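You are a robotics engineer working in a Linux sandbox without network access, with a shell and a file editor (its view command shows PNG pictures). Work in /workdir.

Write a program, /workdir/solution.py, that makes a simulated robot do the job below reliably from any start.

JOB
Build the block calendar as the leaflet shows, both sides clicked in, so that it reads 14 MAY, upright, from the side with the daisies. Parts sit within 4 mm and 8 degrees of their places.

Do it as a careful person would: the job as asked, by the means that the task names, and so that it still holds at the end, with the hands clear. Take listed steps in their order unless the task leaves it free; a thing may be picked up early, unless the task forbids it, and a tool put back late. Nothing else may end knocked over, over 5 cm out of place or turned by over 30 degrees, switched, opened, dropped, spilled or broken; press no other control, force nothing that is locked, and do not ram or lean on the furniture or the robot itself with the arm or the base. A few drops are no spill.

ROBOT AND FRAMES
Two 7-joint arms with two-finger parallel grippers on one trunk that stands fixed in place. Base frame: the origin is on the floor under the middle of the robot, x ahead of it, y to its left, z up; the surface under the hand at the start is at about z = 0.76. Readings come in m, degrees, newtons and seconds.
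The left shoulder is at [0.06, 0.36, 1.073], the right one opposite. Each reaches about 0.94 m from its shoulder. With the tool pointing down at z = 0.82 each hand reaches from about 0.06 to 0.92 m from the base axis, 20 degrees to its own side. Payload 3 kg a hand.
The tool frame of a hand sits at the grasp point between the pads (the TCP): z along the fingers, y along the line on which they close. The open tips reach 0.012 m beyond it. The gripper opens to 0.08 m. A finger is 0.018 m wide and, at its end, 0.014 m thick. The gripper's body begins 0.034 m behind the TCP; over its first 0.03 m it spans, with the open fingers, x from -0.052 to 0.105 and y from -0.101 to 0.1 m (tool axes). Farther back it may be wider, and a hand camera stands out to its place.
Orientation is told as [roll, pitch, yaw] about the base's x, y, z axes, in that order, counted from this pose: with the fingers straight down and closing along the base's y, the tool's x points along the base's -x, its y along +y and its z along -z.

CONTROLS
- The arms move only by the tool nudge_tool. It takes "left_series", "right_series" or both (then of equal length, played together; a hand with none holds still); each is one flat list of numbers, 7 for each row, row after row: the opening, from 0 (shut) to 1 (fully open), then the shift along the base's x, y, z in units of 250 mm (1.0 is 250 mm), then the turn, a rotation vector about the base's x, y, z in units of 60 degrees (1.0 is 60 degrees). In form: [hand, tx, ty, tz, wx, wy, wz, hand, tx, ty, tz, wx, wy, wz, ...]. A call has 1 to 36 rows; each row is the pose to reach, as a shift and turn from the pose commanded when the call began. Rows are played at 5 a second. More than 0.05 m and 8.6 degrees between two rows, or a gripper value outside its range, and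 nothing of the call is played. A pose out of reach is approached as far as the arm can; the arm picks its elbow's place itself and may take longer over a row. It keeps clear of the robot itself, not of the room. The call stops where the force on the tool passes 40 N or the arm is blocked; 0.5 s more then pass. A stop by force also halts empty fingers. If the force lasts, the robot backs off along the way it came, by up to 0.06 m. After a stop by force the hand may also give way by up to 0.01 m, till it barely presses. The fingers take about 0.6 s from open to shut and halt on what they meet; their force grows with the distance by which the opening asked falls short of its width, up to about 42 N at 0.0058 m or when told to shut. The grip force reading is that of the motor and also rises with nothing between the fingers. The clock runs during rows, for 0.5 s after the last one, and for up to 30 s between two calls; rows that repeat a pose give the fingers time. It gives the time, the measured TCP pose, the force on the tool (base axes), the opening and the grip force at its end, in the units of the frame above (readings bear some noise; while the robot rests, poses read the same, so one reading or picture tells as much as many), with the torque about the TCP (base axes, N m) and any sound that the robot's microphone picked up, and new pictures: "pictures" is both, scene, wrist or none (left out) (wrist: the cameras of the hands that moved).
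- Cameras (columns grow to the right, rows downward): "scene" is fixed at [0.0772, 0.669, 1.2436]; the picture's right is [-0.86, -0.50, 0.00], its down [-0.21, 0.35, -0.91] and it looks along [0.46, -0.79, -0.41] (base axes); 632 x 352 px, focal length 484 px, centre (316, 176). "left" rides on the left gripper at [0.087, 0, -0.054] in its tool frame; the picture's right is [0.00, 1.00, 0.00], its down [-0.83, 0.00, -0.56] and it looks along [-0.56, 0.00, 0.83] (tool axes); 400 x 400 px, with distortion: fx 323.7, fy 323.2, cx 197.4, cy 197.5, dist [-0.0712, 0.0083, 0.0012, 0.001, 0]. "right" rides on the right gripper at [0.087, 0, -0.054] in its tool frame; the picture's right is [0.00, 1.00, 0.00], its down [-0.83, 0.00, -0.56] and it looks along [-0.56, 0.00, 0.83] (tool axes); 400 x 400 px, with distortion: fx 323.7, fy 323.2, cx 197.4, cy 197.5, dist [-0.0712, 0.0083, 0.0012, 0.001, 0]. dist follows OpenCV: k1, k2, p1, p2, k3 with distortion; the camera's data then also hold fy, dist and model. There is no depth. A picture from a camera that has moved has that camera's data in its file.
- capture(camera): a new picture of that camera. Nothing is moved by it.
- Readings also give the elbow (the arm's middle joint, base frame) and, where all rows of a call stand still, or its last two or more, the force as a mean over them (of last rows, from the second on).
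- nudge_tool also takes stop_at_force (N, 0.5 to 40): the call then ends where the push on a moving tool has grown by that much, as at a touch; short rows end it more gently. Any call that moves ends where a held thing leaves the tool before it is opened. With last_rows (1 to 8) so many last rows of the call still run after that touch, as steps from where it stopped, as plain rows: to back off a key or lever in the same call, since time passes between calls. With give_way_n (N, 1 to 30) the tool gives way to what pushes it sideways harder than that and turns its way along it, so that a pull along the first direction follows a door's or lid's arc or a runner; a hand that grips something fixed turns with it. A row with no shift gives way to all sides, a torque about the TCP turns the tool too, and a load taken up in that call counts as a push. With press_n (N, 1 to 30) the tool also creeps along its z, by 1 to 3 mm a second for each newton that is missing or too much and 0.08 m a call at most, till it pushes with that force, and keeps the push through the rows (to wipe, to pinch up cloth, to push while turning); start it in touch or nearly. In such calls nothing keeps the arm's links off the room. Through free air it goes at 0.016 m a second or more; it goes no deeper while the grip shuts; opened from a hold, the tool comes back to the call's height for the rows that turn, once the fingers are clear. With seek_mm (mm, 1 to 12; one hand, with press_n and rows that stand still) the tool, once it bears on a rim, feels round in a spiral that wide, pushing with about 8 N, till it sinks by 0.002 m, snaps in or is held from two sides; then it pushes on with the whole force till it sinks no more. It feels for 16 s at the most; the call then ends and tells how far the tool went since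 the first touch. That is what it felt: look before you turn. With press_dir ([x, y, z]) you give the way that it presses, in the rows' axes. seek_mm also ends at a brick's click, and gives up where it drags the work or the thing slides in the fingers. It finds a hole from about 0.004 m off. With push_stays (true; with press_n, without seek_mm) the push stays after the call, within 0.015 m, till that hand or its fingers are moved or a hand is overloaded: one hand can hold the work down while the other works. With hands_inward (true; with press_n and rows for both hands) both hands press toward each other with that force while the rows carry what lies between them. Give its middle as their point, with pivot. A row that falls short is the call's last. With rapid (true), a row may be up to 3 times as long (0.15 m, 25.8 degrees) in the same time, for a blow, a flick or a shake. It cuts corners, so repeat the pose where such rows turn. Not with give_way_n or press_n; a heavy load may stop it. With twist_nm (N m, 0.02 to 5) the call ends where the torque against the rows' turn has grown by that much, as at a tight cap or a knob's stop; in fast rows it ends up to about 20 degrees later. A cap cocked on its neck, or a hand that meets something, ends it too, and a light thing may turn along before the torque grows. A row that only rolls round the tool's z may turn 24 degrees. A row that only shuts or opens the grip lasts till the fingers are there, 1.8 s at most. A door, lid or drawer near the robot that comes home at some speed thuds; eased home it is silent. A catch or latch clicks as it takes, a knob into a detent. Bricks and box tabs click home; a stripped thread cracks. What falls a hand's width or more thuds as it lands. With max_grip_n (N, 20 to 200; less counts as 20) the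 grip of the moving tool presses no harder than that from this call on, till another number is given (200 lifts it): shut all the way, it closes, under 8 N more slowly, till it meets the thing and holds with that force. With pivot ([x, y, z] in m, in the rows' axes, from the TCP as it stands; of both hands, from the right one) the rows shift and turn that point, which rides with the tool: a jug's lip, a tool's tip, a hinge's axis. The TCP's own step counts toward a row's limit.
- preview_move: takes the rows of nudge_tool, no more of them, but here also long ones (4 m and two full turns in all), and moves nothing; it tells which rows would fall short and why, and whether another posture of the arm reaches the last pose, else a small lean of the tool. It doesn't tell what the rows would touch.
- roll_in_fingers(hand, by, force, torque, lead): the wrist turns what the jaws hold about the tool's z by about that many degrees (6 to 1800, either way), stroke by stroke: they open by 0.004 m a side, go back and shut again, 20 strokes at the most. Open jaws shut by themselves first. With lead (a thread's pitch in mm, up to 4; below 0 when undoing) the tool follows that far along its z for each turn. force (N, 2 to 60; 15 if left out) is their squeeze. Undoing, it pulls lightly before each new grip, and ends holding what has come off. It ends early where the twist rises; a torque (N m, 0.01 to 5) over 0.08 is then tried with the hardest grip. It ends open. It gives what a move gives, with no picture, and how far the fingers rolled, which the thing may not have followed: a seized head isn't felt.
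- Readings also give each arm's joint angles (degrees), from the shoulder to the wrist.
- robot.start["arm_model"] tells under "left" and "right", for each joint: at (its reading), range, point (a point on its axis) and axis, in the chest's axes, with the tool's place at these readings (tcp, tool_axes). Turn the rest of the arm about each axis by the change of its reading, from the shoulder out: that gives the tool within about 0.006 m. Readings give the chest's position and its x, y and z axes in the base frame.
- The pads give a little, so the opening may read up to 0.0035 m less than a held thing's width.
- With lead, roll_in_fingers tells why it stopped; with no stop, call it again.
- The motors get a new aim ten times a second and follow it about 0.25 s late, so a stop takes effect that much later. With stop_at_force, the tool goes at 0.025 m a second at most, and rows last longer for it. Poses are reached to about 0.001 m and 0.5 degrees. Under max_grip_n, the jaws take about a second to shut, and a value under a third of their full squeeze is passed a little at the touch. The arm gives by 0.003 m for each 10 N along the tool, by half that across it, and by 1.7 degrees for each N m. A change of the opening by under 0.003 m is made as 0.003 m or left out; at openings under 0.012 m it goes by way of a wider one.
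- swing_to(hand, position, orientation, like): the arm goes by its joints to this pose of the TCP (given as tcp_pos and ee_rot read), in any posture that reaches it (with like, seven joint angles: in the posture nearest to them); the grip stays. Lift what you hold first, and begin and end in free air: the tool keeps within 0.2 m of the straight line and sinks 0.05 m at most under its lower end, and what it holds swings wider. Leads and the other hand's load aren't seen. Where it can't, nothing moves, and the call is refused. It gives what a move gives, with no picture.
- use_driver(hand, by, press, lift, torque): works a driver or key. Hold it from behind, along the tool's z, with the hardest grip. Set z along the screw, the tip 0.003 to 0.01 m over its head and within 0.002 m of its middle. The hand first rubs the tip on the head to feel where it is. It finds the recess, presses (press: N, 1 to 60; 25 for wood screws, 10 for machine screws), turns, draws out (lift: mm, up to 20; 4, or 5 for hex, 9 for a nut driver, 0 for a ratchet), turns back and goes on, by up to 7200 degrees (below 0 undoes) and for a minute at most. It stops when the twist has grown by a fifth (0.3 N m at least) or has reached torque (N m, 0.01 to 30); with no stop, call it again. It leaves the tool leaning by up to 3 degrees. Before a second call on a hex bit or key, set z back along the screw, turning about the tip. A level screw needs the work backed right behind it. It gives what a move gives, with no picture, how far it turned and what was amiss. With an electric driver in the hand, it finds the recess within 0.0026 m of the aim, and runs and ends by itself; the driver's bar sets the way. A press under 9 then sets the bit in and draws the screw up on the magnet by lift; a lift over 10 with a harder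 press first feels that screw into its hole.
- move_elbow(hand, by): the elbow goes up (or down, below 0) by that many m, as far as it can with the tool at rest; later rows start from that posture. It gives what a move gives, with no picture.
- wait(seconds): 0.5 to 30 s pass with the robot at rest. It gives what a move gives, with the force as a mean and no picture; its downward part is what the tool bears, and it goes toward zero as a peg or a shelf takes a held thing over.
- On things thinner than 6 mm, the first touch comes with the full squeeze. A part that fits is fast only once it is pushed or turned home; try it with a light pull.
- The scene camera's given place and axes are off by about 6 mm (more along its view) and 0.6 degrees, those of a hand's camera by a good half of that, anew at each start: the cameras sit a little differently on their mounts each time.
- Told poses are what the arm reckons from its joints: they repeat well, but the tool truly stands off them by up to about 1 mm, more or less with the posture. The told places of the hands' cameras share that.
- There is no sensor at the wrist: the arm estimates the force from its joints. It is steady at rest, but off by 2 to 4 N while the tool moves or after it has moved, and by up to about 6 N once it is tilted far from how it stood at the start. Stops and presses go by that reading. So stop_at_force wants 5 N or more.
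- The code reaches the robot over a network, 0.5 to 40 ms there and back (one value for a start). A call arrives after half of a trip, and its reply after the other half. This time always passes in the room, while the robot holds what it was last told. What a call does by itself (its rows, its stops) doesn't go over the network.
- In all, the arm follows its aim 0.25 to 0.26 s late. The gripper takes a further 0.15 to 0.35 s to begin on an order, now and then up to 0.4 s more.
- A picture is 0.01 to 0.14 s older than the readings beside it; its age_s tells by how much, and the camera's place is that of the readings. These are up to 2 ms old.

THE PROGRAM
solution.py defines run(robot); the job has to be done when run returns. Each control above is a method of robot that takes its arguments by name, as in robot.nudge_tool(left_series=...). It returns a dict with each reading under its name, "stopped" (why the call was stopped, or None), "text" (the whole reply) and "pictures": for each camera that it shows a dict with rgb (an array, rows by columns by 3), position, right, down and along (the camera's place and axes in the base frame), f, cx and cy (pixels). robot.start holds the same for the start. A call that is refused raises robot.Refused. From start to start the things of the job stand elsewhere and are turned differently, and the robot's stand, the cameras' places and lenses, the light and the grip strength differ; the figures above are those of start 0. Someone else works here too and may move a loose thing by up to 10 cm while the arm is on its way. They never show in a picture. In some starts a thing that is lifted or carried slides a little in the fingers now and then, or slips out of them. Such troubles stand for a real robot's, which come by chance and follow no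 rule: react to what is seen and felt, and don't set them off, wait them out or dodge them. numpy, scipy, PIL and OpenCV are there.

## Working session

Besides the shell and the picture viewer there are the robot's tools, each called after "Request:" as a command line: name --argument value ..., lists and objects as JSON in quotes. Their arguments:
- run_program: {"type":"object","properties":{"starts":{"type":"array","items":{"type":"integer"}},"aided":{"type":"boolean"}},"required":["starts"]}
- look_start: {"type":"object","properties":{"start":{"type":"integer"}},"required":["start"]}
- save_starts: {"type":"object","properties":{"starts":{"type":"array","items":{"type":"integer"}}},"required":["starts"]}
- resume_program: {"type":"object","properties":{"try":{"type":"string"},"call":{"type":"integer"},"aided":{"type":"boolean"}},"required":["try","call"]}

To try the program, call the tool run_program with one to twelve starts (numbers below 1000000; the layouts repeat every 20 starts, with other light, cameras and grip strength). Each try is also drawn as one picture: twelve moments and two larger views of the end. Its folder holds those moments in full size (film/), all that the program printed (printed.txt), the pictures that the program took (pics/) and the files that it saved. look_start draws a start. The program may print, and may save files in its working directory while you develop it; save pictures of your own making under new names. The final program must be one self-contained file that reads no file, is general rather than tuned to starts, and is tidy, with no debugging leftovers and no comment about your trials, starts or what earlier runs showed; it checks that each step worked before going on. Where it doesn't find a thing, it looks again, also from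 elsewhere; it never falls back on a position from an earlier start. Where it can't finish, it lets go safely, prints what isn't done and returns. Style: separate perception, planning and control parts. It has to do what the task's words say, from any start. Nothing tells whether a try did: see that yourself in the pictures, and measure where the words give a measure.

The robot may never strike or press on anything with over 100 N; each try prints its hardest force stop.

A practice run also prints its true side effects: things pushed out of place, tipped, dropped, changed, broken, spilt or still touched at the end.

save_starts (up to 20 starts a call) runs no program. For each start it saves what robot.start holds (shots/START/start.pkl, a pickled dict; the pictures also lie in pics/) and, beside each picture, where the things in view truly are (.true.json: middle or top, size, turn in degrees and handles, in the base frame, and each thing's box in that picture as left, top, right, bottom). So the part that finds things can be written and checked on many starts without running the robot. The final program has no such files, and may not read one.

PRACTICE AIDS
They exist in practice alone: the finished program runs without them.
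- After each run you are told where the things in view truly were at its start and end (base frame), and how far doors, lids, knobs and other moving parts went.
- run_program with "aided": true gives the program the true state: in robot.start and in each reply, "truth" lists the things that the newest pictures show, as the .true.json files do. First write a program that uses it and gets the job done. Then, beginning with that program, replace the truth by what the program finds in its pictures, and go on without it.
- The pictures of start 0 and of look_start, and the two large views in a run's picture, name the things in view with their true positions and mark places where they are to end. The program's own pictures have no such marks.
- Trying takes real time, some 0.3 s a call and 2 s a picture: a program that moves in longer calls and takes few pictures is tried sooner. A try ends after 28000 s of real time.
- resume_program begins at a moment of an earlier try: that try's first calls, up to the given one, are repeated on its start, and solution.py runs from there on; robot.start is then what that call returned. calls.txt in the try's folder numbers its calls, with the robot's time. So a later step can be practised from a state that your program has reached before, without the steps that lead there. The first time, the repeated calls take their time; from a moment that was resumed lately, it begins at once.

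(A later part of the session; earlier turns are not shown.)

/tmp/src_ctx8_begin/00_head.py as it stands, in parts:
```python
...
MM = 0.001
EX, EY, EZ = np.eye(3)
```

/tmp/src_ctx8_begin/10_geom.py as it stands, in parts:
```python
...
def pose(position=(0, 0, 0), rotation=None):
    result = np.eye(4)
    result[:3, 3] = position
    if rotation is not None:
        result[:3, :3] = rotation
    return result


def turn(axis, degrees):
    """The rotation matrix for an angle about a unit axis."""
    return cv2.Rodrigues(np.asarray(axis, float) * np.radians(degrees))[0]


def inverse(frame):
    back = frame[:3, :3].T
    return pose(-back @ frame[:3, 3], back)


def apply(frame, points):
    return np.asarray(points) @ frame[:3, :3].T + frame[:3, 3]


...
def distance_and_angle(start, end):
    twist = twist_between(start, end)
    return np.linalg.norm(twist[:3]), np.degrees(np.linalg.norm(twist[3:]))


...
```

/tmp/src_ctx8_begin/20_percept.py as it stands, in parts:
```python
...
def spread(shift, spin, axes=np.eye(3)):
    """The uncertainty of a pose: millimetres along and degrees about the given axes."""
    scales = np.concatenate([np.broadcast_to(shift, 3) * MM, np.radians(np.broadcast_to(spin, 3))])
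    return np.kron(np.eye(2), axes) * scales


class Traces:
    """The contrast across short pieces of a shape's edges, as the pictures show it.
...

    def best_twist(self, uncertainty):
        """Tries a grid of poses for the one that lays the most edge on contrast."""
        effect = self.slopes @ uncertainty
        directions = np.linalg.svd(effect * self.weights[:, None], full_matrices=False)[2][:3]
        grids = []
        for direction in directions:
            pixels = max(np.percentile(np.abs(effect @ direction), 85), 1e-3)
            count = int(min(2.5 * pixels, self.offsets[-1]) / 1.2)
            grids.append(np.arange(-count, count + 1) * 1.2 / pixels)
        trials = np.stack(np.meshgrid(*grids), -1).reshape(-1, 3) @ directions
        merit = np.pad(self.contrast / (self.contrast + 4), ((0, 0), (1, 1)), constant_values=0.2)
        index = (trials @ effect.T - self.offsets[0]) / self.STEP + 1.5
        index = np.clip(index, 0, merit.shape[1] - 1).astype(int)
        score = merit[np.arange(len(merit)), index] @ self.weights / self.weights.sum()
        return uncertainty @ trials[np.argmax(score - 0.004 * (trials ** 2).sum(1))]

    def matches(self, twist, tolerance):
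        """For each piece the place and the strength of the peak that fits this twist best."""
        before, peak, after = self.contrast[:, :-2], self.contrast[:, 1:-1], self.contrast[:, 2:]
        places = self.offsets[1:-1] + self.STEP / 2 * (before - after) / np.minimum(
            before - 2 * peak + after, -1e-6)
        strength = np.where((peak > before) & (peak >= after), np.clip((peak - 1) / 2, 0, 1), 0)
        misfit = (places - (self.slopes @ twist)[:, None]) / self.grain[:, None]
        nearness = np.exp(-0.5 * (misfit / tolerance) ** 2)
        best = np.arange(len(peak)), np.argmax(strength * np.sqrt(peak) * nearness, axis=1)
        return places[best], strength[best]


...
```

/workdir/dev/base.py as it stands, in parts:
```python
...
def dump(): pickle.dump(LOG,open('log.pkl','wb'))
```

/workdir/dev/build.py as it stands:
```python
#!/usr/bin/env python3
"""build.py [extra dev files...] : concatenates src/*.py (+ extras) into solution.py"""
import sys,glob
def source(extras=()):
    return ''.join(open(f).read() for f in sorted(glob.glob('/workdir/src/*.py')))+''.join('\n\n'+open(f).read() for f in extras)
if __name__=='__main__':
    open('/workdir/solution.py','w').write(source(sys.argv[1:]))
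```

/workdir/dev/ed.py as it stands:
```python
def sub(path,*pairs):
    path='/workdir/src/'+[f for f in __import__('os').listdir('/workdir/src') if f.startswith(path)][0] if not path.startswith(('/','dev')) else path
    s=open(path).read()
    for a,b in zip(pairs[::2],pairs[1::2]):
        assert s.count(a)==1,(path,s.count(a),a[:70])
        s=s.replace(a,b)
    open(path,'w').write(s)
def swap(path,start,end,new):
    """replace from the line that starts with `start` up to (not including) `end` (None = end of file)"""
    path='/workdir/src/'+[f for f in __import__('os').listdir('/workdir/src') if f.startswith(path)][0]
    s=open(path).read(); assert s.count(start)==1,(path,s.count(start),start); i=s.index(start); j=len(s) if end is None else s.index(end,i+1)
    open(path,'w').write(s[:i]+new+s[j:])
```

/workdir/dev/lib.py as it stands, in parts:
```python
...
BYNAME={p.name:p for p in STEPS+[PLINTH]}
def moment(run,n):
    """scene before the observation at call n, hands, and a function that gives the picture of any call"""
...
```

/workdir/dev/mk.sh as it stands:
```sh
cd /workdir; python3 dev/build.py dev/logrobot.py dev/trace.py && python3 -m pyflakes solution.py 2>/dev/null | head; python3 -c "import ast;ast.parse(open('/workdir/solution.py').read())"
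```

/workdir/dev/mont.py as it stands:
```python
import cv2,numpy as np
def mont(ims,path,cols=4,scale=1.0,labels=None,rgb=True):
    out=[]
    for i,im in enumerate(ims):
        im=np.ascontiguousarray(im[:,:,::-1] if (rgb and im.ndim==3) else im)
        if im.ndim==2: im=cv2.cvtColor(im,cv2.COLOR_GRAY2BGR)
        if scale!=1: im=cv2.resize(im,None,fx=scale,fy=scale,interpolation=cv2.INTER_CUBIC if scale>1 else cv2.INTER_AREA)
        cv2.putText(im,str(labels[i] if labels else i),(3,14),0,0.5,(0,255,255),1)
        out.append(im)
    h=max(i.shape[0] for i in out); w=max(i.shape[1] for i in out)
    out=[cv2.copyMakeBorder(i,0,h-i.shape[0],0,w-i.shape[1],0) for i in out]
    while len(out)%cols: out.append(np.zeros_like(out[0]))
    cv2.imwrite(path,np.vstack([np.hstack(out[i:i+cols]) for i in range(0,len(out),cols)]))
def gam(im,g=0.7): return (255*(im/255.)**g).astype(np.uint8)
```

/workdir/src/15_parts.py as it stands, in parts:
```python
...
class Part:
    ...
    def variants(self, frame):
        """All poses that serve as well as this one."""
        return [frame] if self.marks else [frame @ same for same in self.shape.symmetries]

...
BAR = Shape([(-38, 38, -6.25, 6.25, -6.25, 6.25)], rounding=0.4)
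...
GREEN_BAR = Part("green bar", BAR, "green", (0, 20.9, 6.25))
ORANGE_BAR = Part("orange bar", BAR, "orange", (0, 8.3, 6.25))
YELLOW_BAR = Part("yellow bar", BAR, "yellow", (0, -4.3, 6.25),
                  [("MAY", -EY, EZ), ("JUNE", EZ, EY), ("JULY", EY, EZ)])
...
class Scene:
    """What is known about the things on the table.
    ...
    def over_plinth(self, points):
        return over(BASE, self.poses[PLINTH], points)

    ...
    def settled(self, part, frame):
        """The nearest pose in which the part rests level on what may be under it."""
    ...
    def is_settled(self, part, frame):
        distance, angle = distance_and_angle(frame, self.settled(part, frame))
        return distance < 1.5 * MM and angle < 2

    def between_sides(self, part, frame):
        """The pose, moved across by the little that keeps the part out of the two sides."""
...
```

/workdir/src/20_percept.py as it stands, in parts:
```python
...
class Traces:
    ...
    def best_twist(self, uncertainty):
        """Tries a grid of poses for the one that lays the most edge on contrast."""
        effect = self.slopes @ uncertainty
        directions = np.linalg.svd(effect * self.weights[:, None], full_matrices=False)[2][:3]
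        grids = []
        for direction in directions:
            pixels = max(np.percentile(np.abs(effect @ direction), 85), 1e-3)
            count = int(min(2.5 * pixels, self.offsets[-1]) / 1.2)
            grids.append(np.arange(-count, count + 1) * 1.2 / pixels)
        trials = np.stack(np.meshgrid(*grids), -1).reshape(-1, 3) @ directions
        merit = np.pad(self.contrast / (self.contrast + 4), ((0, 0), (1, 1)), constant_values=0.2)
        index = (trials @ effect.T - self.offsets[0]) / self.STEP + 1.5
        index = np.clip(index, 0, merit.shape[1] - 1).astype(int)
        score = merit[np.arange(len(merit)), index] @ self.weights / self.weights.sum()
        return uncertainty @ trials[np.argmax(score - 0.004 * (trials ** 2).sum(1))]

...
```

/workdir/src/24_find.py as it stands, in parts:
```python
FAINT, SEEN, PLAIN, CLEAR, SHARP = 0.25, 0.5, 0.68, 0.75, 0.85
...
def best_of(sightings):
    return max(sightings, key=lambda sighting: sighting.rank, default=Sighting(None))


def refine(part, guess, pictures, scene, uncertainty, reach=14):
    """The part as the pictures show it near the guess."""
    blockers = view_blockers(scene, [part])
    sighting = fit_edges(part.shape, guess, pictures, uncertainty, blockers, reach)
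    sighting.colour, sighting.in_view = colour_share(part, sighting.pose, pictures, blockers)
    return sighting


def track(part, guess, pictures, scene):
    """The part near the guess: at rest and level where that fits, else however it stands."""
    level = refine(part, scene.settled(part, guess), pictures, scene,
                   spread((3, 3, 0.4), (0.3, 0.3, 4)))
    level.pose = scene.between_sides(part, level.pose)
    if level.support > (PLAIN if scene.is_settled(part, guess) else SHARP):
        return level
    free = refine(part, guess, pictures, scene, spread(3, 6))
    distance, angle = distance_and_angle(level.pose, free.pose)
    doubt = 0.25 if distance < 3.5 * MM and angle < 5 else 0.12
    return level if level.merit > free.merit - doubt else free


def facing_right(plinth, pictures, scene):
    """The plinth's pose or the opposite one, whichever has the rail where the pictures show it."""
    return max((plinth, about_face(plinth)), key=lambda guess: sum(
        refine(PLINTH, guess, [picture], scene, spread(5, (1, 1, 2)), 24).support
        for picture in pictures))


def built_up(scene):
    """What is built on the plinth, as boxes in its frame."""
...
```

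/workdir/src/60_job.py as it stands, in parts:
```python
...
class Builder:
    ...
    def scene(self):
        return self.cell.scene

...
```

View /workdir/dev/m.png

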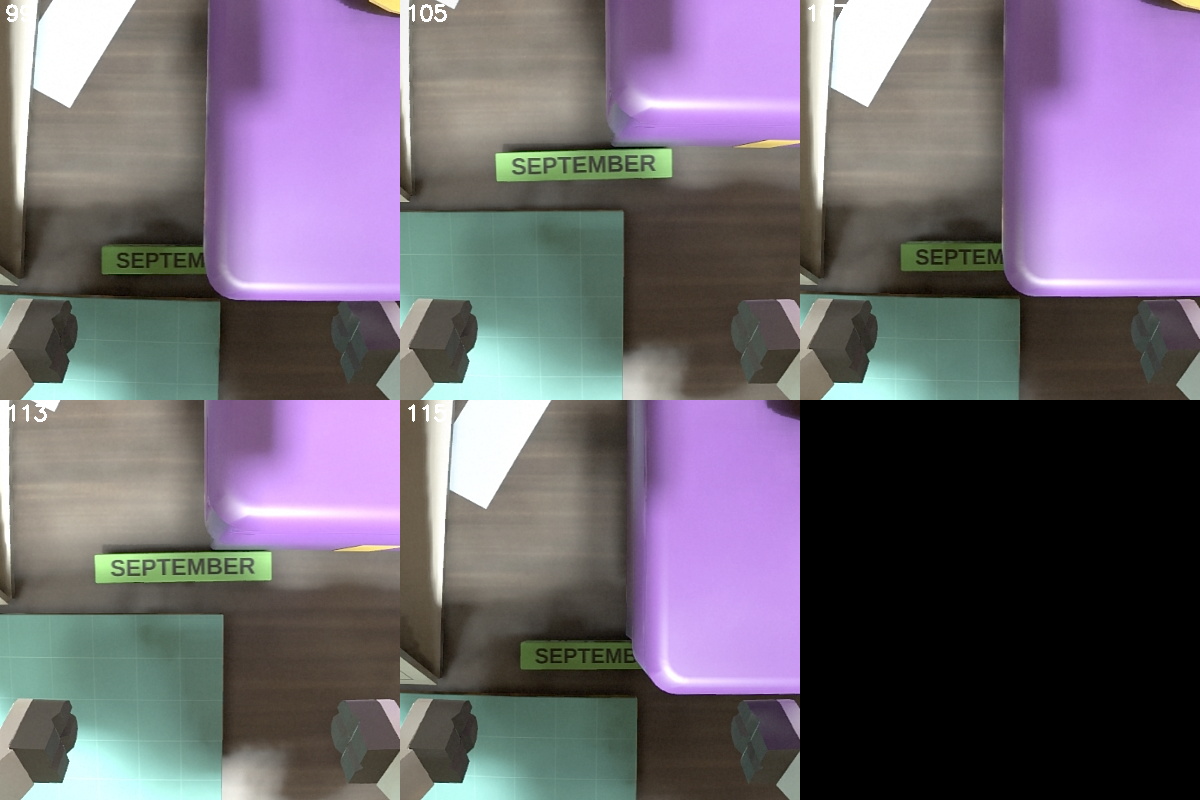

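```bash
cd /workdir; cat > /tmp/t.py <<'EOF'
exec(open('/workdir/dev/lib.py').read())
import re
old_track=track
def new_track(part, guess, pictures, scene):
    def level_from(start):
        return refine(part, scene.settled(part, start), pictures, scene, spread((3, 3, 0.4), (0.3, 0.3, 4)))
    level=level_from(guess)
    if part.shape is BAR and level.colour<0.95:
        other=best_of(level_from(level.pose@pose(s*7*MM*EX)) for s in (-1,1))
        if other.rank>level.rank+0.05: level=other
    return level
rng=np.random.default_rng(0); res=[]
N={GREEN_BAR:'green month bar',ORANGE_BAR:'orange month bar',YELLOW_BAR:'yellow month bar'}
for r in sorted(glob.glob('runs/040_*')+glob.glob('runs/039_start[57]2')+glob.glob('runs/039_start4[679]')):
    items=[(int(m[1]),m[2]) for l in open(r+'/trace.txt') if (m:=re.match(r'\[(\d+) \d+s\] track (\w+ bar) s[01]\.[0-9]+ c.* v(0\.[5-9]|1)',l)) and 50<int(m[1])<260]
    items=sorted(set(items))
    sc0,H,pic=moment(os.path.basename(r),items[0][0])
    snaps=[]; f=open(r+'/scenes.pkl','rb')
    try:
        while True: snaps.append(pickle.load(f))
    except EOFError: pass
    for n,name in items[:16]:
        part=BYNAME[name]; best=next(s for s in snaps if s[0]==n)
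        sc=Scene(best[1]); sc.poses={BYNAME[k]:v for k,v in best[2].items()}; sc.built=[BYNAME[k] for k in best[3]]; sc.gift_box=best[6]
        try: p=pic(n)
        except IndexError: continue
        t=p.truth.get(N[part])
        if not t or t['centre'][2]>0.79: continue
        T=pose(t['centre'],turn(EZ,t.get('turn',t.get('yaw'))))
        for d in (0,5,-5,9,-9):
            G=T@pose(np.array([d,rng.normal(),0])*MM,turn(EZ,rng.normal()))
            a=refine(part, sc.settled(part, G), [p], sc, spread((3, 3, 0.4), (0.3, 0.3, 4))); b=new_track(part,G,[p],sc)
            res.append((r[5:],n,name,d,*[apply(inverse(T),s.pose[:3,3])[0]*1000 for s in (a,b)],a.merit,b.merit,a.colour,b.colour))
pickle.dump(res,open('/tmp/res.pkl','wb'))
A=np.array([x[3:] for x in res])
for d in (0,5,-5,9,-9):
    B=A[A[:,0]==d]; print(d,len(B),'old bad %d (accepted %d)  new bad %d (accepted %d)'%((abs(B[:,1])>3).sum(),((abs(B[:,1])>3)&(B[:,3]>.85)).sum(),(abs(B[:,2])>3).sum(),((abs(B[:,2])>3)&(B[:,4]>.85)).sum()))
for x in res:
    if abs(x[5])>3 and x[7]>.7: print(x[:4],np.round(x[4:],2))
EOF
time python3 /tmp/t.py 2>&1 | head -40
```

```text
0 239 old bad 2 (accepted 1)  new bad 3 (accepted 2)
5 239 old bad 98 (accepted 68)  new bad 54 (accepted 42)
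-5 239 old bad 82 (accepted 44)  new bad 53 (accepted 36)
9 239 old bad 227 (accepted 90)  new bad 75 (accepted 45)
-9 239 old bad 225 (accepted 62)  new bad 75 (accepted 34)
('039_start46', 112, 'green bar', -5) [-4.85 -4.85  0.91  0.91  0.99  0.99]
('039_start46', 124, 'green bar', 5) [4.59 4.59 0.93 0.93 1.   1.  ]
('039_start46', 124, 'green bar', -5) [-3.42 -3.42  1.    1.    1.    1.  ]
('039_start46', 124, 'green bar', 9) [8.76 8.76 1.   1.   1.   1.  ]
('039_start46', 124, 'green bar', -9) [-9.   -9.    0.93  0.93  1.    1.  ]
('039_start46', 126, 'orange bar', -9) [-8.92 -3.3   0.84  0.94  0.7   0.92]
('039_start46', 144, 'orange bar', 5) [4.68 4.68 0.94 0.94 0.97 0.97]
('039_start46', 156, 'orange bar', -5) [-9.7  -9.7   1.    1.    0.98  0.98]
('039_start46', 156, 'orange bar', 9) [9.38 9.38 1.   1.   0.97 0.97]
('039_start46', 156, 'orange bar', -9) [-11.25 -11.25   0.92   0.92   0.96   0.96]
('039_start46', 160, 'yellow bar', -9) [-6.16 -6.16  0.86  0.86  0.96  0.96]
('039_start47', 87, 'green bar', -5) [-3.9  -3.9   0.93  0.93  0.96  0.96]
('039_start47', 87, 'green bar', -9) [-11.06  -3.87   0.82   0.94   0.74   0.97]
('039_start47', 90, 'green bar', -9) [-6.02 -6.02  0.78  0.78  0.97  0.97]
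('039_start47', 106, 'green bar', 5) [4.99 4.99 0.94 0.94 0.99 0.99]
('039_start47', 106, 'green bar', -9) [-10.96  -5.55   0.85   0.91   0.75   0.81]
('039_start47', 118, 'green bar', 5) [3.59 3.59 1.   1.   0.83 0.83]
('039_start47', 118, 'green bar', -5) [-6.67 -6.67  0.93  0.93  1.    1.  ]
('039_start47', 118, 'green bar', 9) [8.3  8.3  0.95 0.95 1.   1.  ]
('039_start47', 118, 'green bar', -9) [-6.78 -6.78  0.93  0.93  1.    1.  ]
('039_start47', 138, 'orange bar', 5) [4.54 4.54 0.88 0.88 0.84 0.84]
('039_start47', 150, 'orange bar', 9) [8.68 8.68 1.   1.   0.77 0.77]
('039_start47', 150, 'orange bar', -9) [-10.49 -10.49   1.     1.     0.77   0.77]
('039_start47', 156, 'yellow bar', 9) [4.78 4.78 0.84 0.84 0.99 0.99]
('039_start47', 171, 'yellow bar', 9) [5.26 5.26 0.85 0.85 0.99 0.99]
('039_start47', 174, 'yellow bar', 9) [6.99 6.99 0.81 0.81 0.96 0.96]
('039_start47', 190, 'yellow bar', -5) [-5.01 -5.01  0.93  0.93  0.96  0.96]
('039_start49', 91, 'green bar', -9) [-6.45 -6.45  0.71  0.71  0.96  0.96]
('039_start49', 93, 'green bar', -9) [-6.51 -6.51  0.82  0.82  1.    1.  ]
('039_start49', 109, 'green bar', 5) [4.56 4.56 0.94 0.94 0.97 0.97]
('039_start49', 109, 'green bar', 9) [11.31  4.53  0.91  0.94  0.82  0.97]
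('039_start49', 121, 'green bar', 5) [5.8  5.8  0.96 0.96 0.99 0.99]
('039_start49', 121, 'green bar', -5) [-3.58 -3.58  1.    1.    0.99  0.99]
('039_start49', 121, 'green bar', 9) [10.73 10.73  1.    1.    1.    1.  ]
('039_start49', 121, 'green bar', -9) [-9.51 -9.51  1.    1.    0.99  0.99]
real	0m50.324s
user	1m23.333s
sys	0m0.463s
```

```bash
cd /workdir; cat > dev/v_along.py <<'EOF'
exec(open('/workdir/dev/lib.py').read())
import re
N={GREEN_BAR:'green month bar',ORANGE_BAR:'orange month bar',YELLOW_BAR:'yellow month bar'}
def cases():
  for r in sorted(glob.glob('runs/040_*')+glob.glob('runs/039_start[57]2')+glob.glob('runs/039_start4[679]')):
    items=[(int(m[1]),m[2]) for l in open(r+'/trace.txt') if (m:=re.match(r'\[(\d+) \d+s\] track (\w+ bar) s[01]\.[0-9]+ c.* v(0\.[5-9]|1)',l)) and 50<int(m[1])<260]
    items=sorted(set(items))
    sc0,H,pic=moment(os.path.basename(r),items[0][0])
    snaps=[]; f=open(r+'/scenes.pkl','rb')
    try:
        while True: snaps.append(pickle.load(f))
    except EOFError: pass
    for n,name in items[:16]:
        part=BYNAME[name]; best=next(s for s in snaps if s[0]==n)
        sc=Scene(best[1]); sc.poses={BYNAME[k]:v for k,v in best[2].items()}; sc.built=[BYNAME[k] for k in best[3]]; sc.gift_box=best[6]
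        try: p=pic(n)
        except IndexError: continue
        t=p.truth.get(N[part])
        if not t or t['centre'][2]>0.79: continue
        yield r[5:],n,part,sc,p,pose(t['centre'],turn(EZ,t.get('turn',t.get('yaw'))))
def evaluate(variants,show=None):
    rng=np.random.default_rng(0); res={k:[] for k in variants}
    for r,n,part,sc,p,T in cases():
        for d in (0,3,-3,5,-5,9,-9):
            G=T@pose(np.array([d,rng.normal(),0])*MM,turn(EZ,rng.normal()))
            for k,f in variants.items():
                s=f(part,G,[p],sc); e=apply(inverse(T),s.pose[:3,3])[0]*1000; res[k].append((abs(d),abs(e),s.merit))
                if k==show and abs(e)>2.5 and s.merit>.8 and abs(d)<4: print(r,n,part.name,d,'%.1f s%.2f c%.2f f%.2f n%.0f'%(e,s.support,s.colour,s.firmness,s.length))
    for k,v in res.items():
        A=np.array(v); print(k,' | '.join('%d: %.0f%% (%.0f%%)'%(d,100*(A[A[:,0]==d,1]>2.5).mean(),100*((A[:,1]>2.5)&(A[:,2]>.85))[A[:,0]==d].mean()) for d in (0,3,5,9)))
EOF
cat > /tmp/t.py <<'EOF'
exec(open('/workdir/dev/v_along.py').read())
src=open('src/20_percept.py').read(); i=src.index('    def best_twist'); j=src.index('    def matches')
import textwrap
def variant(*pairs,reach=14,slide=False):
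    code=textwrap.dedent(src[i:j])
    for a,b in zip(pairs[::2],pairs[1::2]): assert a in code; code=code.replace(a,b)
    g=dict(globals()); exec(code,g); f=g['best_twist']
    def go(part,G,pics,sc):
        Traces.best_twist=f
        one=lambda G:refine(part, sc.settled(part, G), pics, sc, spread((3, 3, 0.4), (0.3, 0.3, 4)),reach)
        s=one(G)
        if slide:
            o=best_of(one(s.pose@pose(k*7*MM*EX)) for k in (-1,1))
            if o.rank>s.rank+0.03: s=o
        return s
    return go
M=('np.percentile(np.abs(effect @ direction), 85)','np.abs(effect @ direction).max()')
evaluate({'old':variant(),'max':variant(*M),'max p.002':variant(*M,'0.004','0.002'),'max r20':variant(*M,reach=20),'max slide':variant(*M,slide=True)},'max')
EOF
time python3 /tmp/t.py 2>&1 | tail -40
```

```text
039_start46 124 green bar 0 -3.3 s1.00 c1.00 f0.34 n17
039_start46 124 green bar 3 8.6 s1.00 c1.00 f0.35 n14
039_start46 156 orange bar 3 -2.9 s0.90 c0.96 f0.20 n21
039_start47 118 green bar 3 3.5 s1.00 c0.83 f0.30 n15
039_start49 121 green bar 3 -3.5 s1.00 c0.99 f0.36 n17
039_start49 171 orange bar 3 6.8 s0.86 c0.92 f0.37 n14
039_start72 178 orange bar 3 7.8 s1.00 c0.95 f0.36 n20
040_start52 150 green bar 3 3.0 s0.87 c0.92 f0.00 n13
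040_start52 184 orange bar 3 6.5 s0.89 c0.89 f0.46 n14
040_start52 184 orange bar -3 -3.0 s1.00 c0.92 f0.00 n11
040_start63 137 green bar 0 3.4 s1.00 c0.99 f0.37 n17
040_start63 169 orange bar 0 -3.0 s1.00 c0.79 f0.37 n17
040_start64 188 yellow bar 0 2.6 s1.00 c0.91 f0.19 n13
040_start64 188 yellow bar 3 2.7 s1.00 c0.91 f0.19 n13
040_start66 154 orange bar 3 8.1 s1.00 c0.97 f0.35 n8
040_start66 186 yellow bar 3 2.8 s1.00 c0.75 f0.30 n22
040_start77 126 green bar 3 3.0 s0.81 c0.94 f0.00 n8
old 0: 2% (2%) | 3: 23% (15%) | 5: 40% (26%) | 9: 95% (32%)
max 0: 2% (2%) | 3: 5% (3%) | 5: 16% (9%) | 9: 94% (33%)
max p.002 0: 3% (2%) | 3: 6% (4%) | 5: 15% (9%) | 9: 88% (31%)
max r20 0: 2% (2%) | 3: 5% (3%) | 5: 11% (7%) | 9: 84% (32%)
max slide 0: 7% (5%) | 3: 8% (5%) | 5: 10% (7%) | 9: 18% (13%)
real	2m8.422s
user	4m5.958s
sys	0m0.557s
```

```bash
cd /workdir; cat > /tmp/e.py <<'EOF'
exec(open('/workdir/dev/ed.py').read())
sub('20_', '''            pixels = max(np.percentile(np.abs(effect @ direction), 85), 1e-3)
''', '''            moves = np.abs(effect @ direction)
            pixels = max(np.percentile(moves, 85), 0.75 * moves.max(), 1e-3)
''')
swap('24_', 'def track(', 'def facing_right(', '''def track(part, guess, pictures, scene):
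    """The part near the guess: at rest and level where that fits, else however it stands."""
    def at_rest(frame):
        return refine(part, scene.settled(part, frame), pictures, scene,
                      spread((3, 3, 0.4), (0.3, 0.3, 4)))

    level = at_rest(guess)
    # A bar's long edges fit anywhere along it, and its letters can pass for an end.
    if part.shape is BAR and not scene.over_plinth(guess[:3, 3]):
        slid = best_of(at_rest(level.pose @ pose(shift * MM * EX)) for shift in (-7, 7))
        level = slid if slid.rank > level.rank + 0.03 else level
    level.pose = scene.between_sides(part, level.pose)
    if level.support > (PLAIN if scene.is_settled(part, guess) else SHARP):
        return level
    free = refine(part, guess, pictures, scene, spread(3, 6))
    distance, angle = distance_and_angle(level.pose, free.pose)
    doubt = 0.25 if distance < 3.5 * MM and angle < 5 else 0.12
    return level if level.merit > free.merit - doubt else free


''')
EOF
python3 /tmp/e.py
cat > /tmp/t.py <<'EOF'
exec(open('/workdir/dev/v_along.py').read())
allc=cases
cases=lambda:(c for c in allc() if c[5][2,3]<0.78)
evaluate({'new':track},'new')
cases=lambda:(c for c in allc() if c[5][2,3]>0.78)
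evaluate({'on plinth':track})
EOF
time python3 /tmp/t.py 2>&1 | tail -40
```

```text
039_start72 100 green bar -3 5.5 s0.91 c0.96 f0.42 n19
040_start52 103 green bar 0 7.3 s0.84 c0.97 f0.40 n17
040_start52 103 green bar 3 7.3 s0.84 c0.97 f0.40 n17
040_start52 103 green bar -3 7.3 s0.84 c0.97 f0.40 n17
040_start72 99 green bar 0 5.3 s0.95 c0.97 f0.41 n17
040_start72 99 green bar -3 5.3 s0.95 c0.97 f0.41 n17
040_start72 107 green bar 0 6.6 s0.89 c0.97 f0.41 n16
040_start72 107 green bar 3 6.6 s0.89 c0.97 f0.41 n16
040_start72 107 green bar -3 6.6 s0.89 c0.97 f0.41 n16
040_start72 115 green bar 0 6.2 s0.95 c0.97 f0.41 n18
040_start72 115 green bar 3 6.2 s0.95 c0.97 f0.41 n18
040_start72 115 green bar -3 6.2 s0.95 c0.97 f0.41 n18
040_start79 135 orange bar 3 3.2 s0.95 c0.96 f0.47 n25
new 0: 3% (2%) | 3: 4% (3%) | 5: 5% (3%) | 9: 6% (4%)
on plinth 0: 2% (1%) | 3: 7% (4%) | 5: 24% (16%) | 9: 96% (49%)
real	1m3.097s
user	1m49.183s
sys	0m0.591s
```

```bash
cd /workdir; cat > /tmp/e.py <<'EOF'
exec(open('/workdir/dev/ed.py').read())
sub('24_', '''        level = slid if slid.rank > level.rank + 0.03 else level
''', '''        if slid.rank > level.rank and slid.colour > level.colour + 0.05:
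            level = slid
''')
EOF
python3 /tmp/e.py
cat > /tmp/t.py <<'EOF'
exec(open('/workdir/dev/v_along.py').read())
allc=cases
cases=lambda:(c for c in allc() if c[5][2,3]<0.78)
evaluate({'new':track},'new')
EOF
time python3 /tmp/t.py 2>&1 | tail -40
```

```text
039_start72 100 green bar 0 5.6 s0.91 c0.96 f0.42 n19
039_start72 100 green bar -3 5.5 s0.91 c0.96 f0.42 n19
040_start72 115 green bar -3 6.2 s0.95 c0.97 f0.41 n18
040_start79 135 orange bar 3 3.2 s0.95 c0.96 f0.47 n25
new 0: 1% (1%) | 3: 2% (1%) | 5: 3% (2%) | 9: 22% (5%)
real	0m37.205s
user	1m6.731s
sys	0m0.262s
```

```bash
cd /workdir; cat > /tmp/e.py <<'EOF'
exec(open('/workdir/dev/ed.py').read())
sub('24_', '''    if part.shape is BAR and not scene.over_plinth(guess[:3, 3]):
''', '''    if part.shape is BAR and level.in_view > 0.9:
''', '''slid.colour > level.colour + 0.05''', '''slid.colour > level.colour + 0.03''')
EOF
python3 /tmp/e.py
cat > /tmp/t.py <<'EOF'
exec(open('/workdir/dev/v_along.py').read())
allc=cases
cases=lambda:(c for c in allc() if c[5][2,3]<0.78)
evaluate({'new':track},'new')
cases=lambda:(c for c in allc() if c[5][2,3]>0.78)
evaluate({'on plinth':track})
EOF
time python3 /tmp/t.py 2>&1 | tail -40
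```

```text
040_start79 135 orange bar 3 3.2 s0.95 c0.96 f0.47 n25
new 0: 0% (0%) | 3: 1% (0%) | 5: 2% (2%) | 9: 21% (6%)
on plinth 0: 2% (1%) | 3: 7% (4%) | 5: 22% (16%) | 9: 66% (42%)
real	1m5.483s
user	1m55.557s
sys	0m0.522s
```

```bash
cd /workdir; python3 dev/build.py; python3 dev/unused.py; awk 'length>100 {print FILENAME": "FNR}' src/*.py; sh dev/mk.sh
```

```text
unused def run
UNDEFINED look_at CLOSE_UP
```

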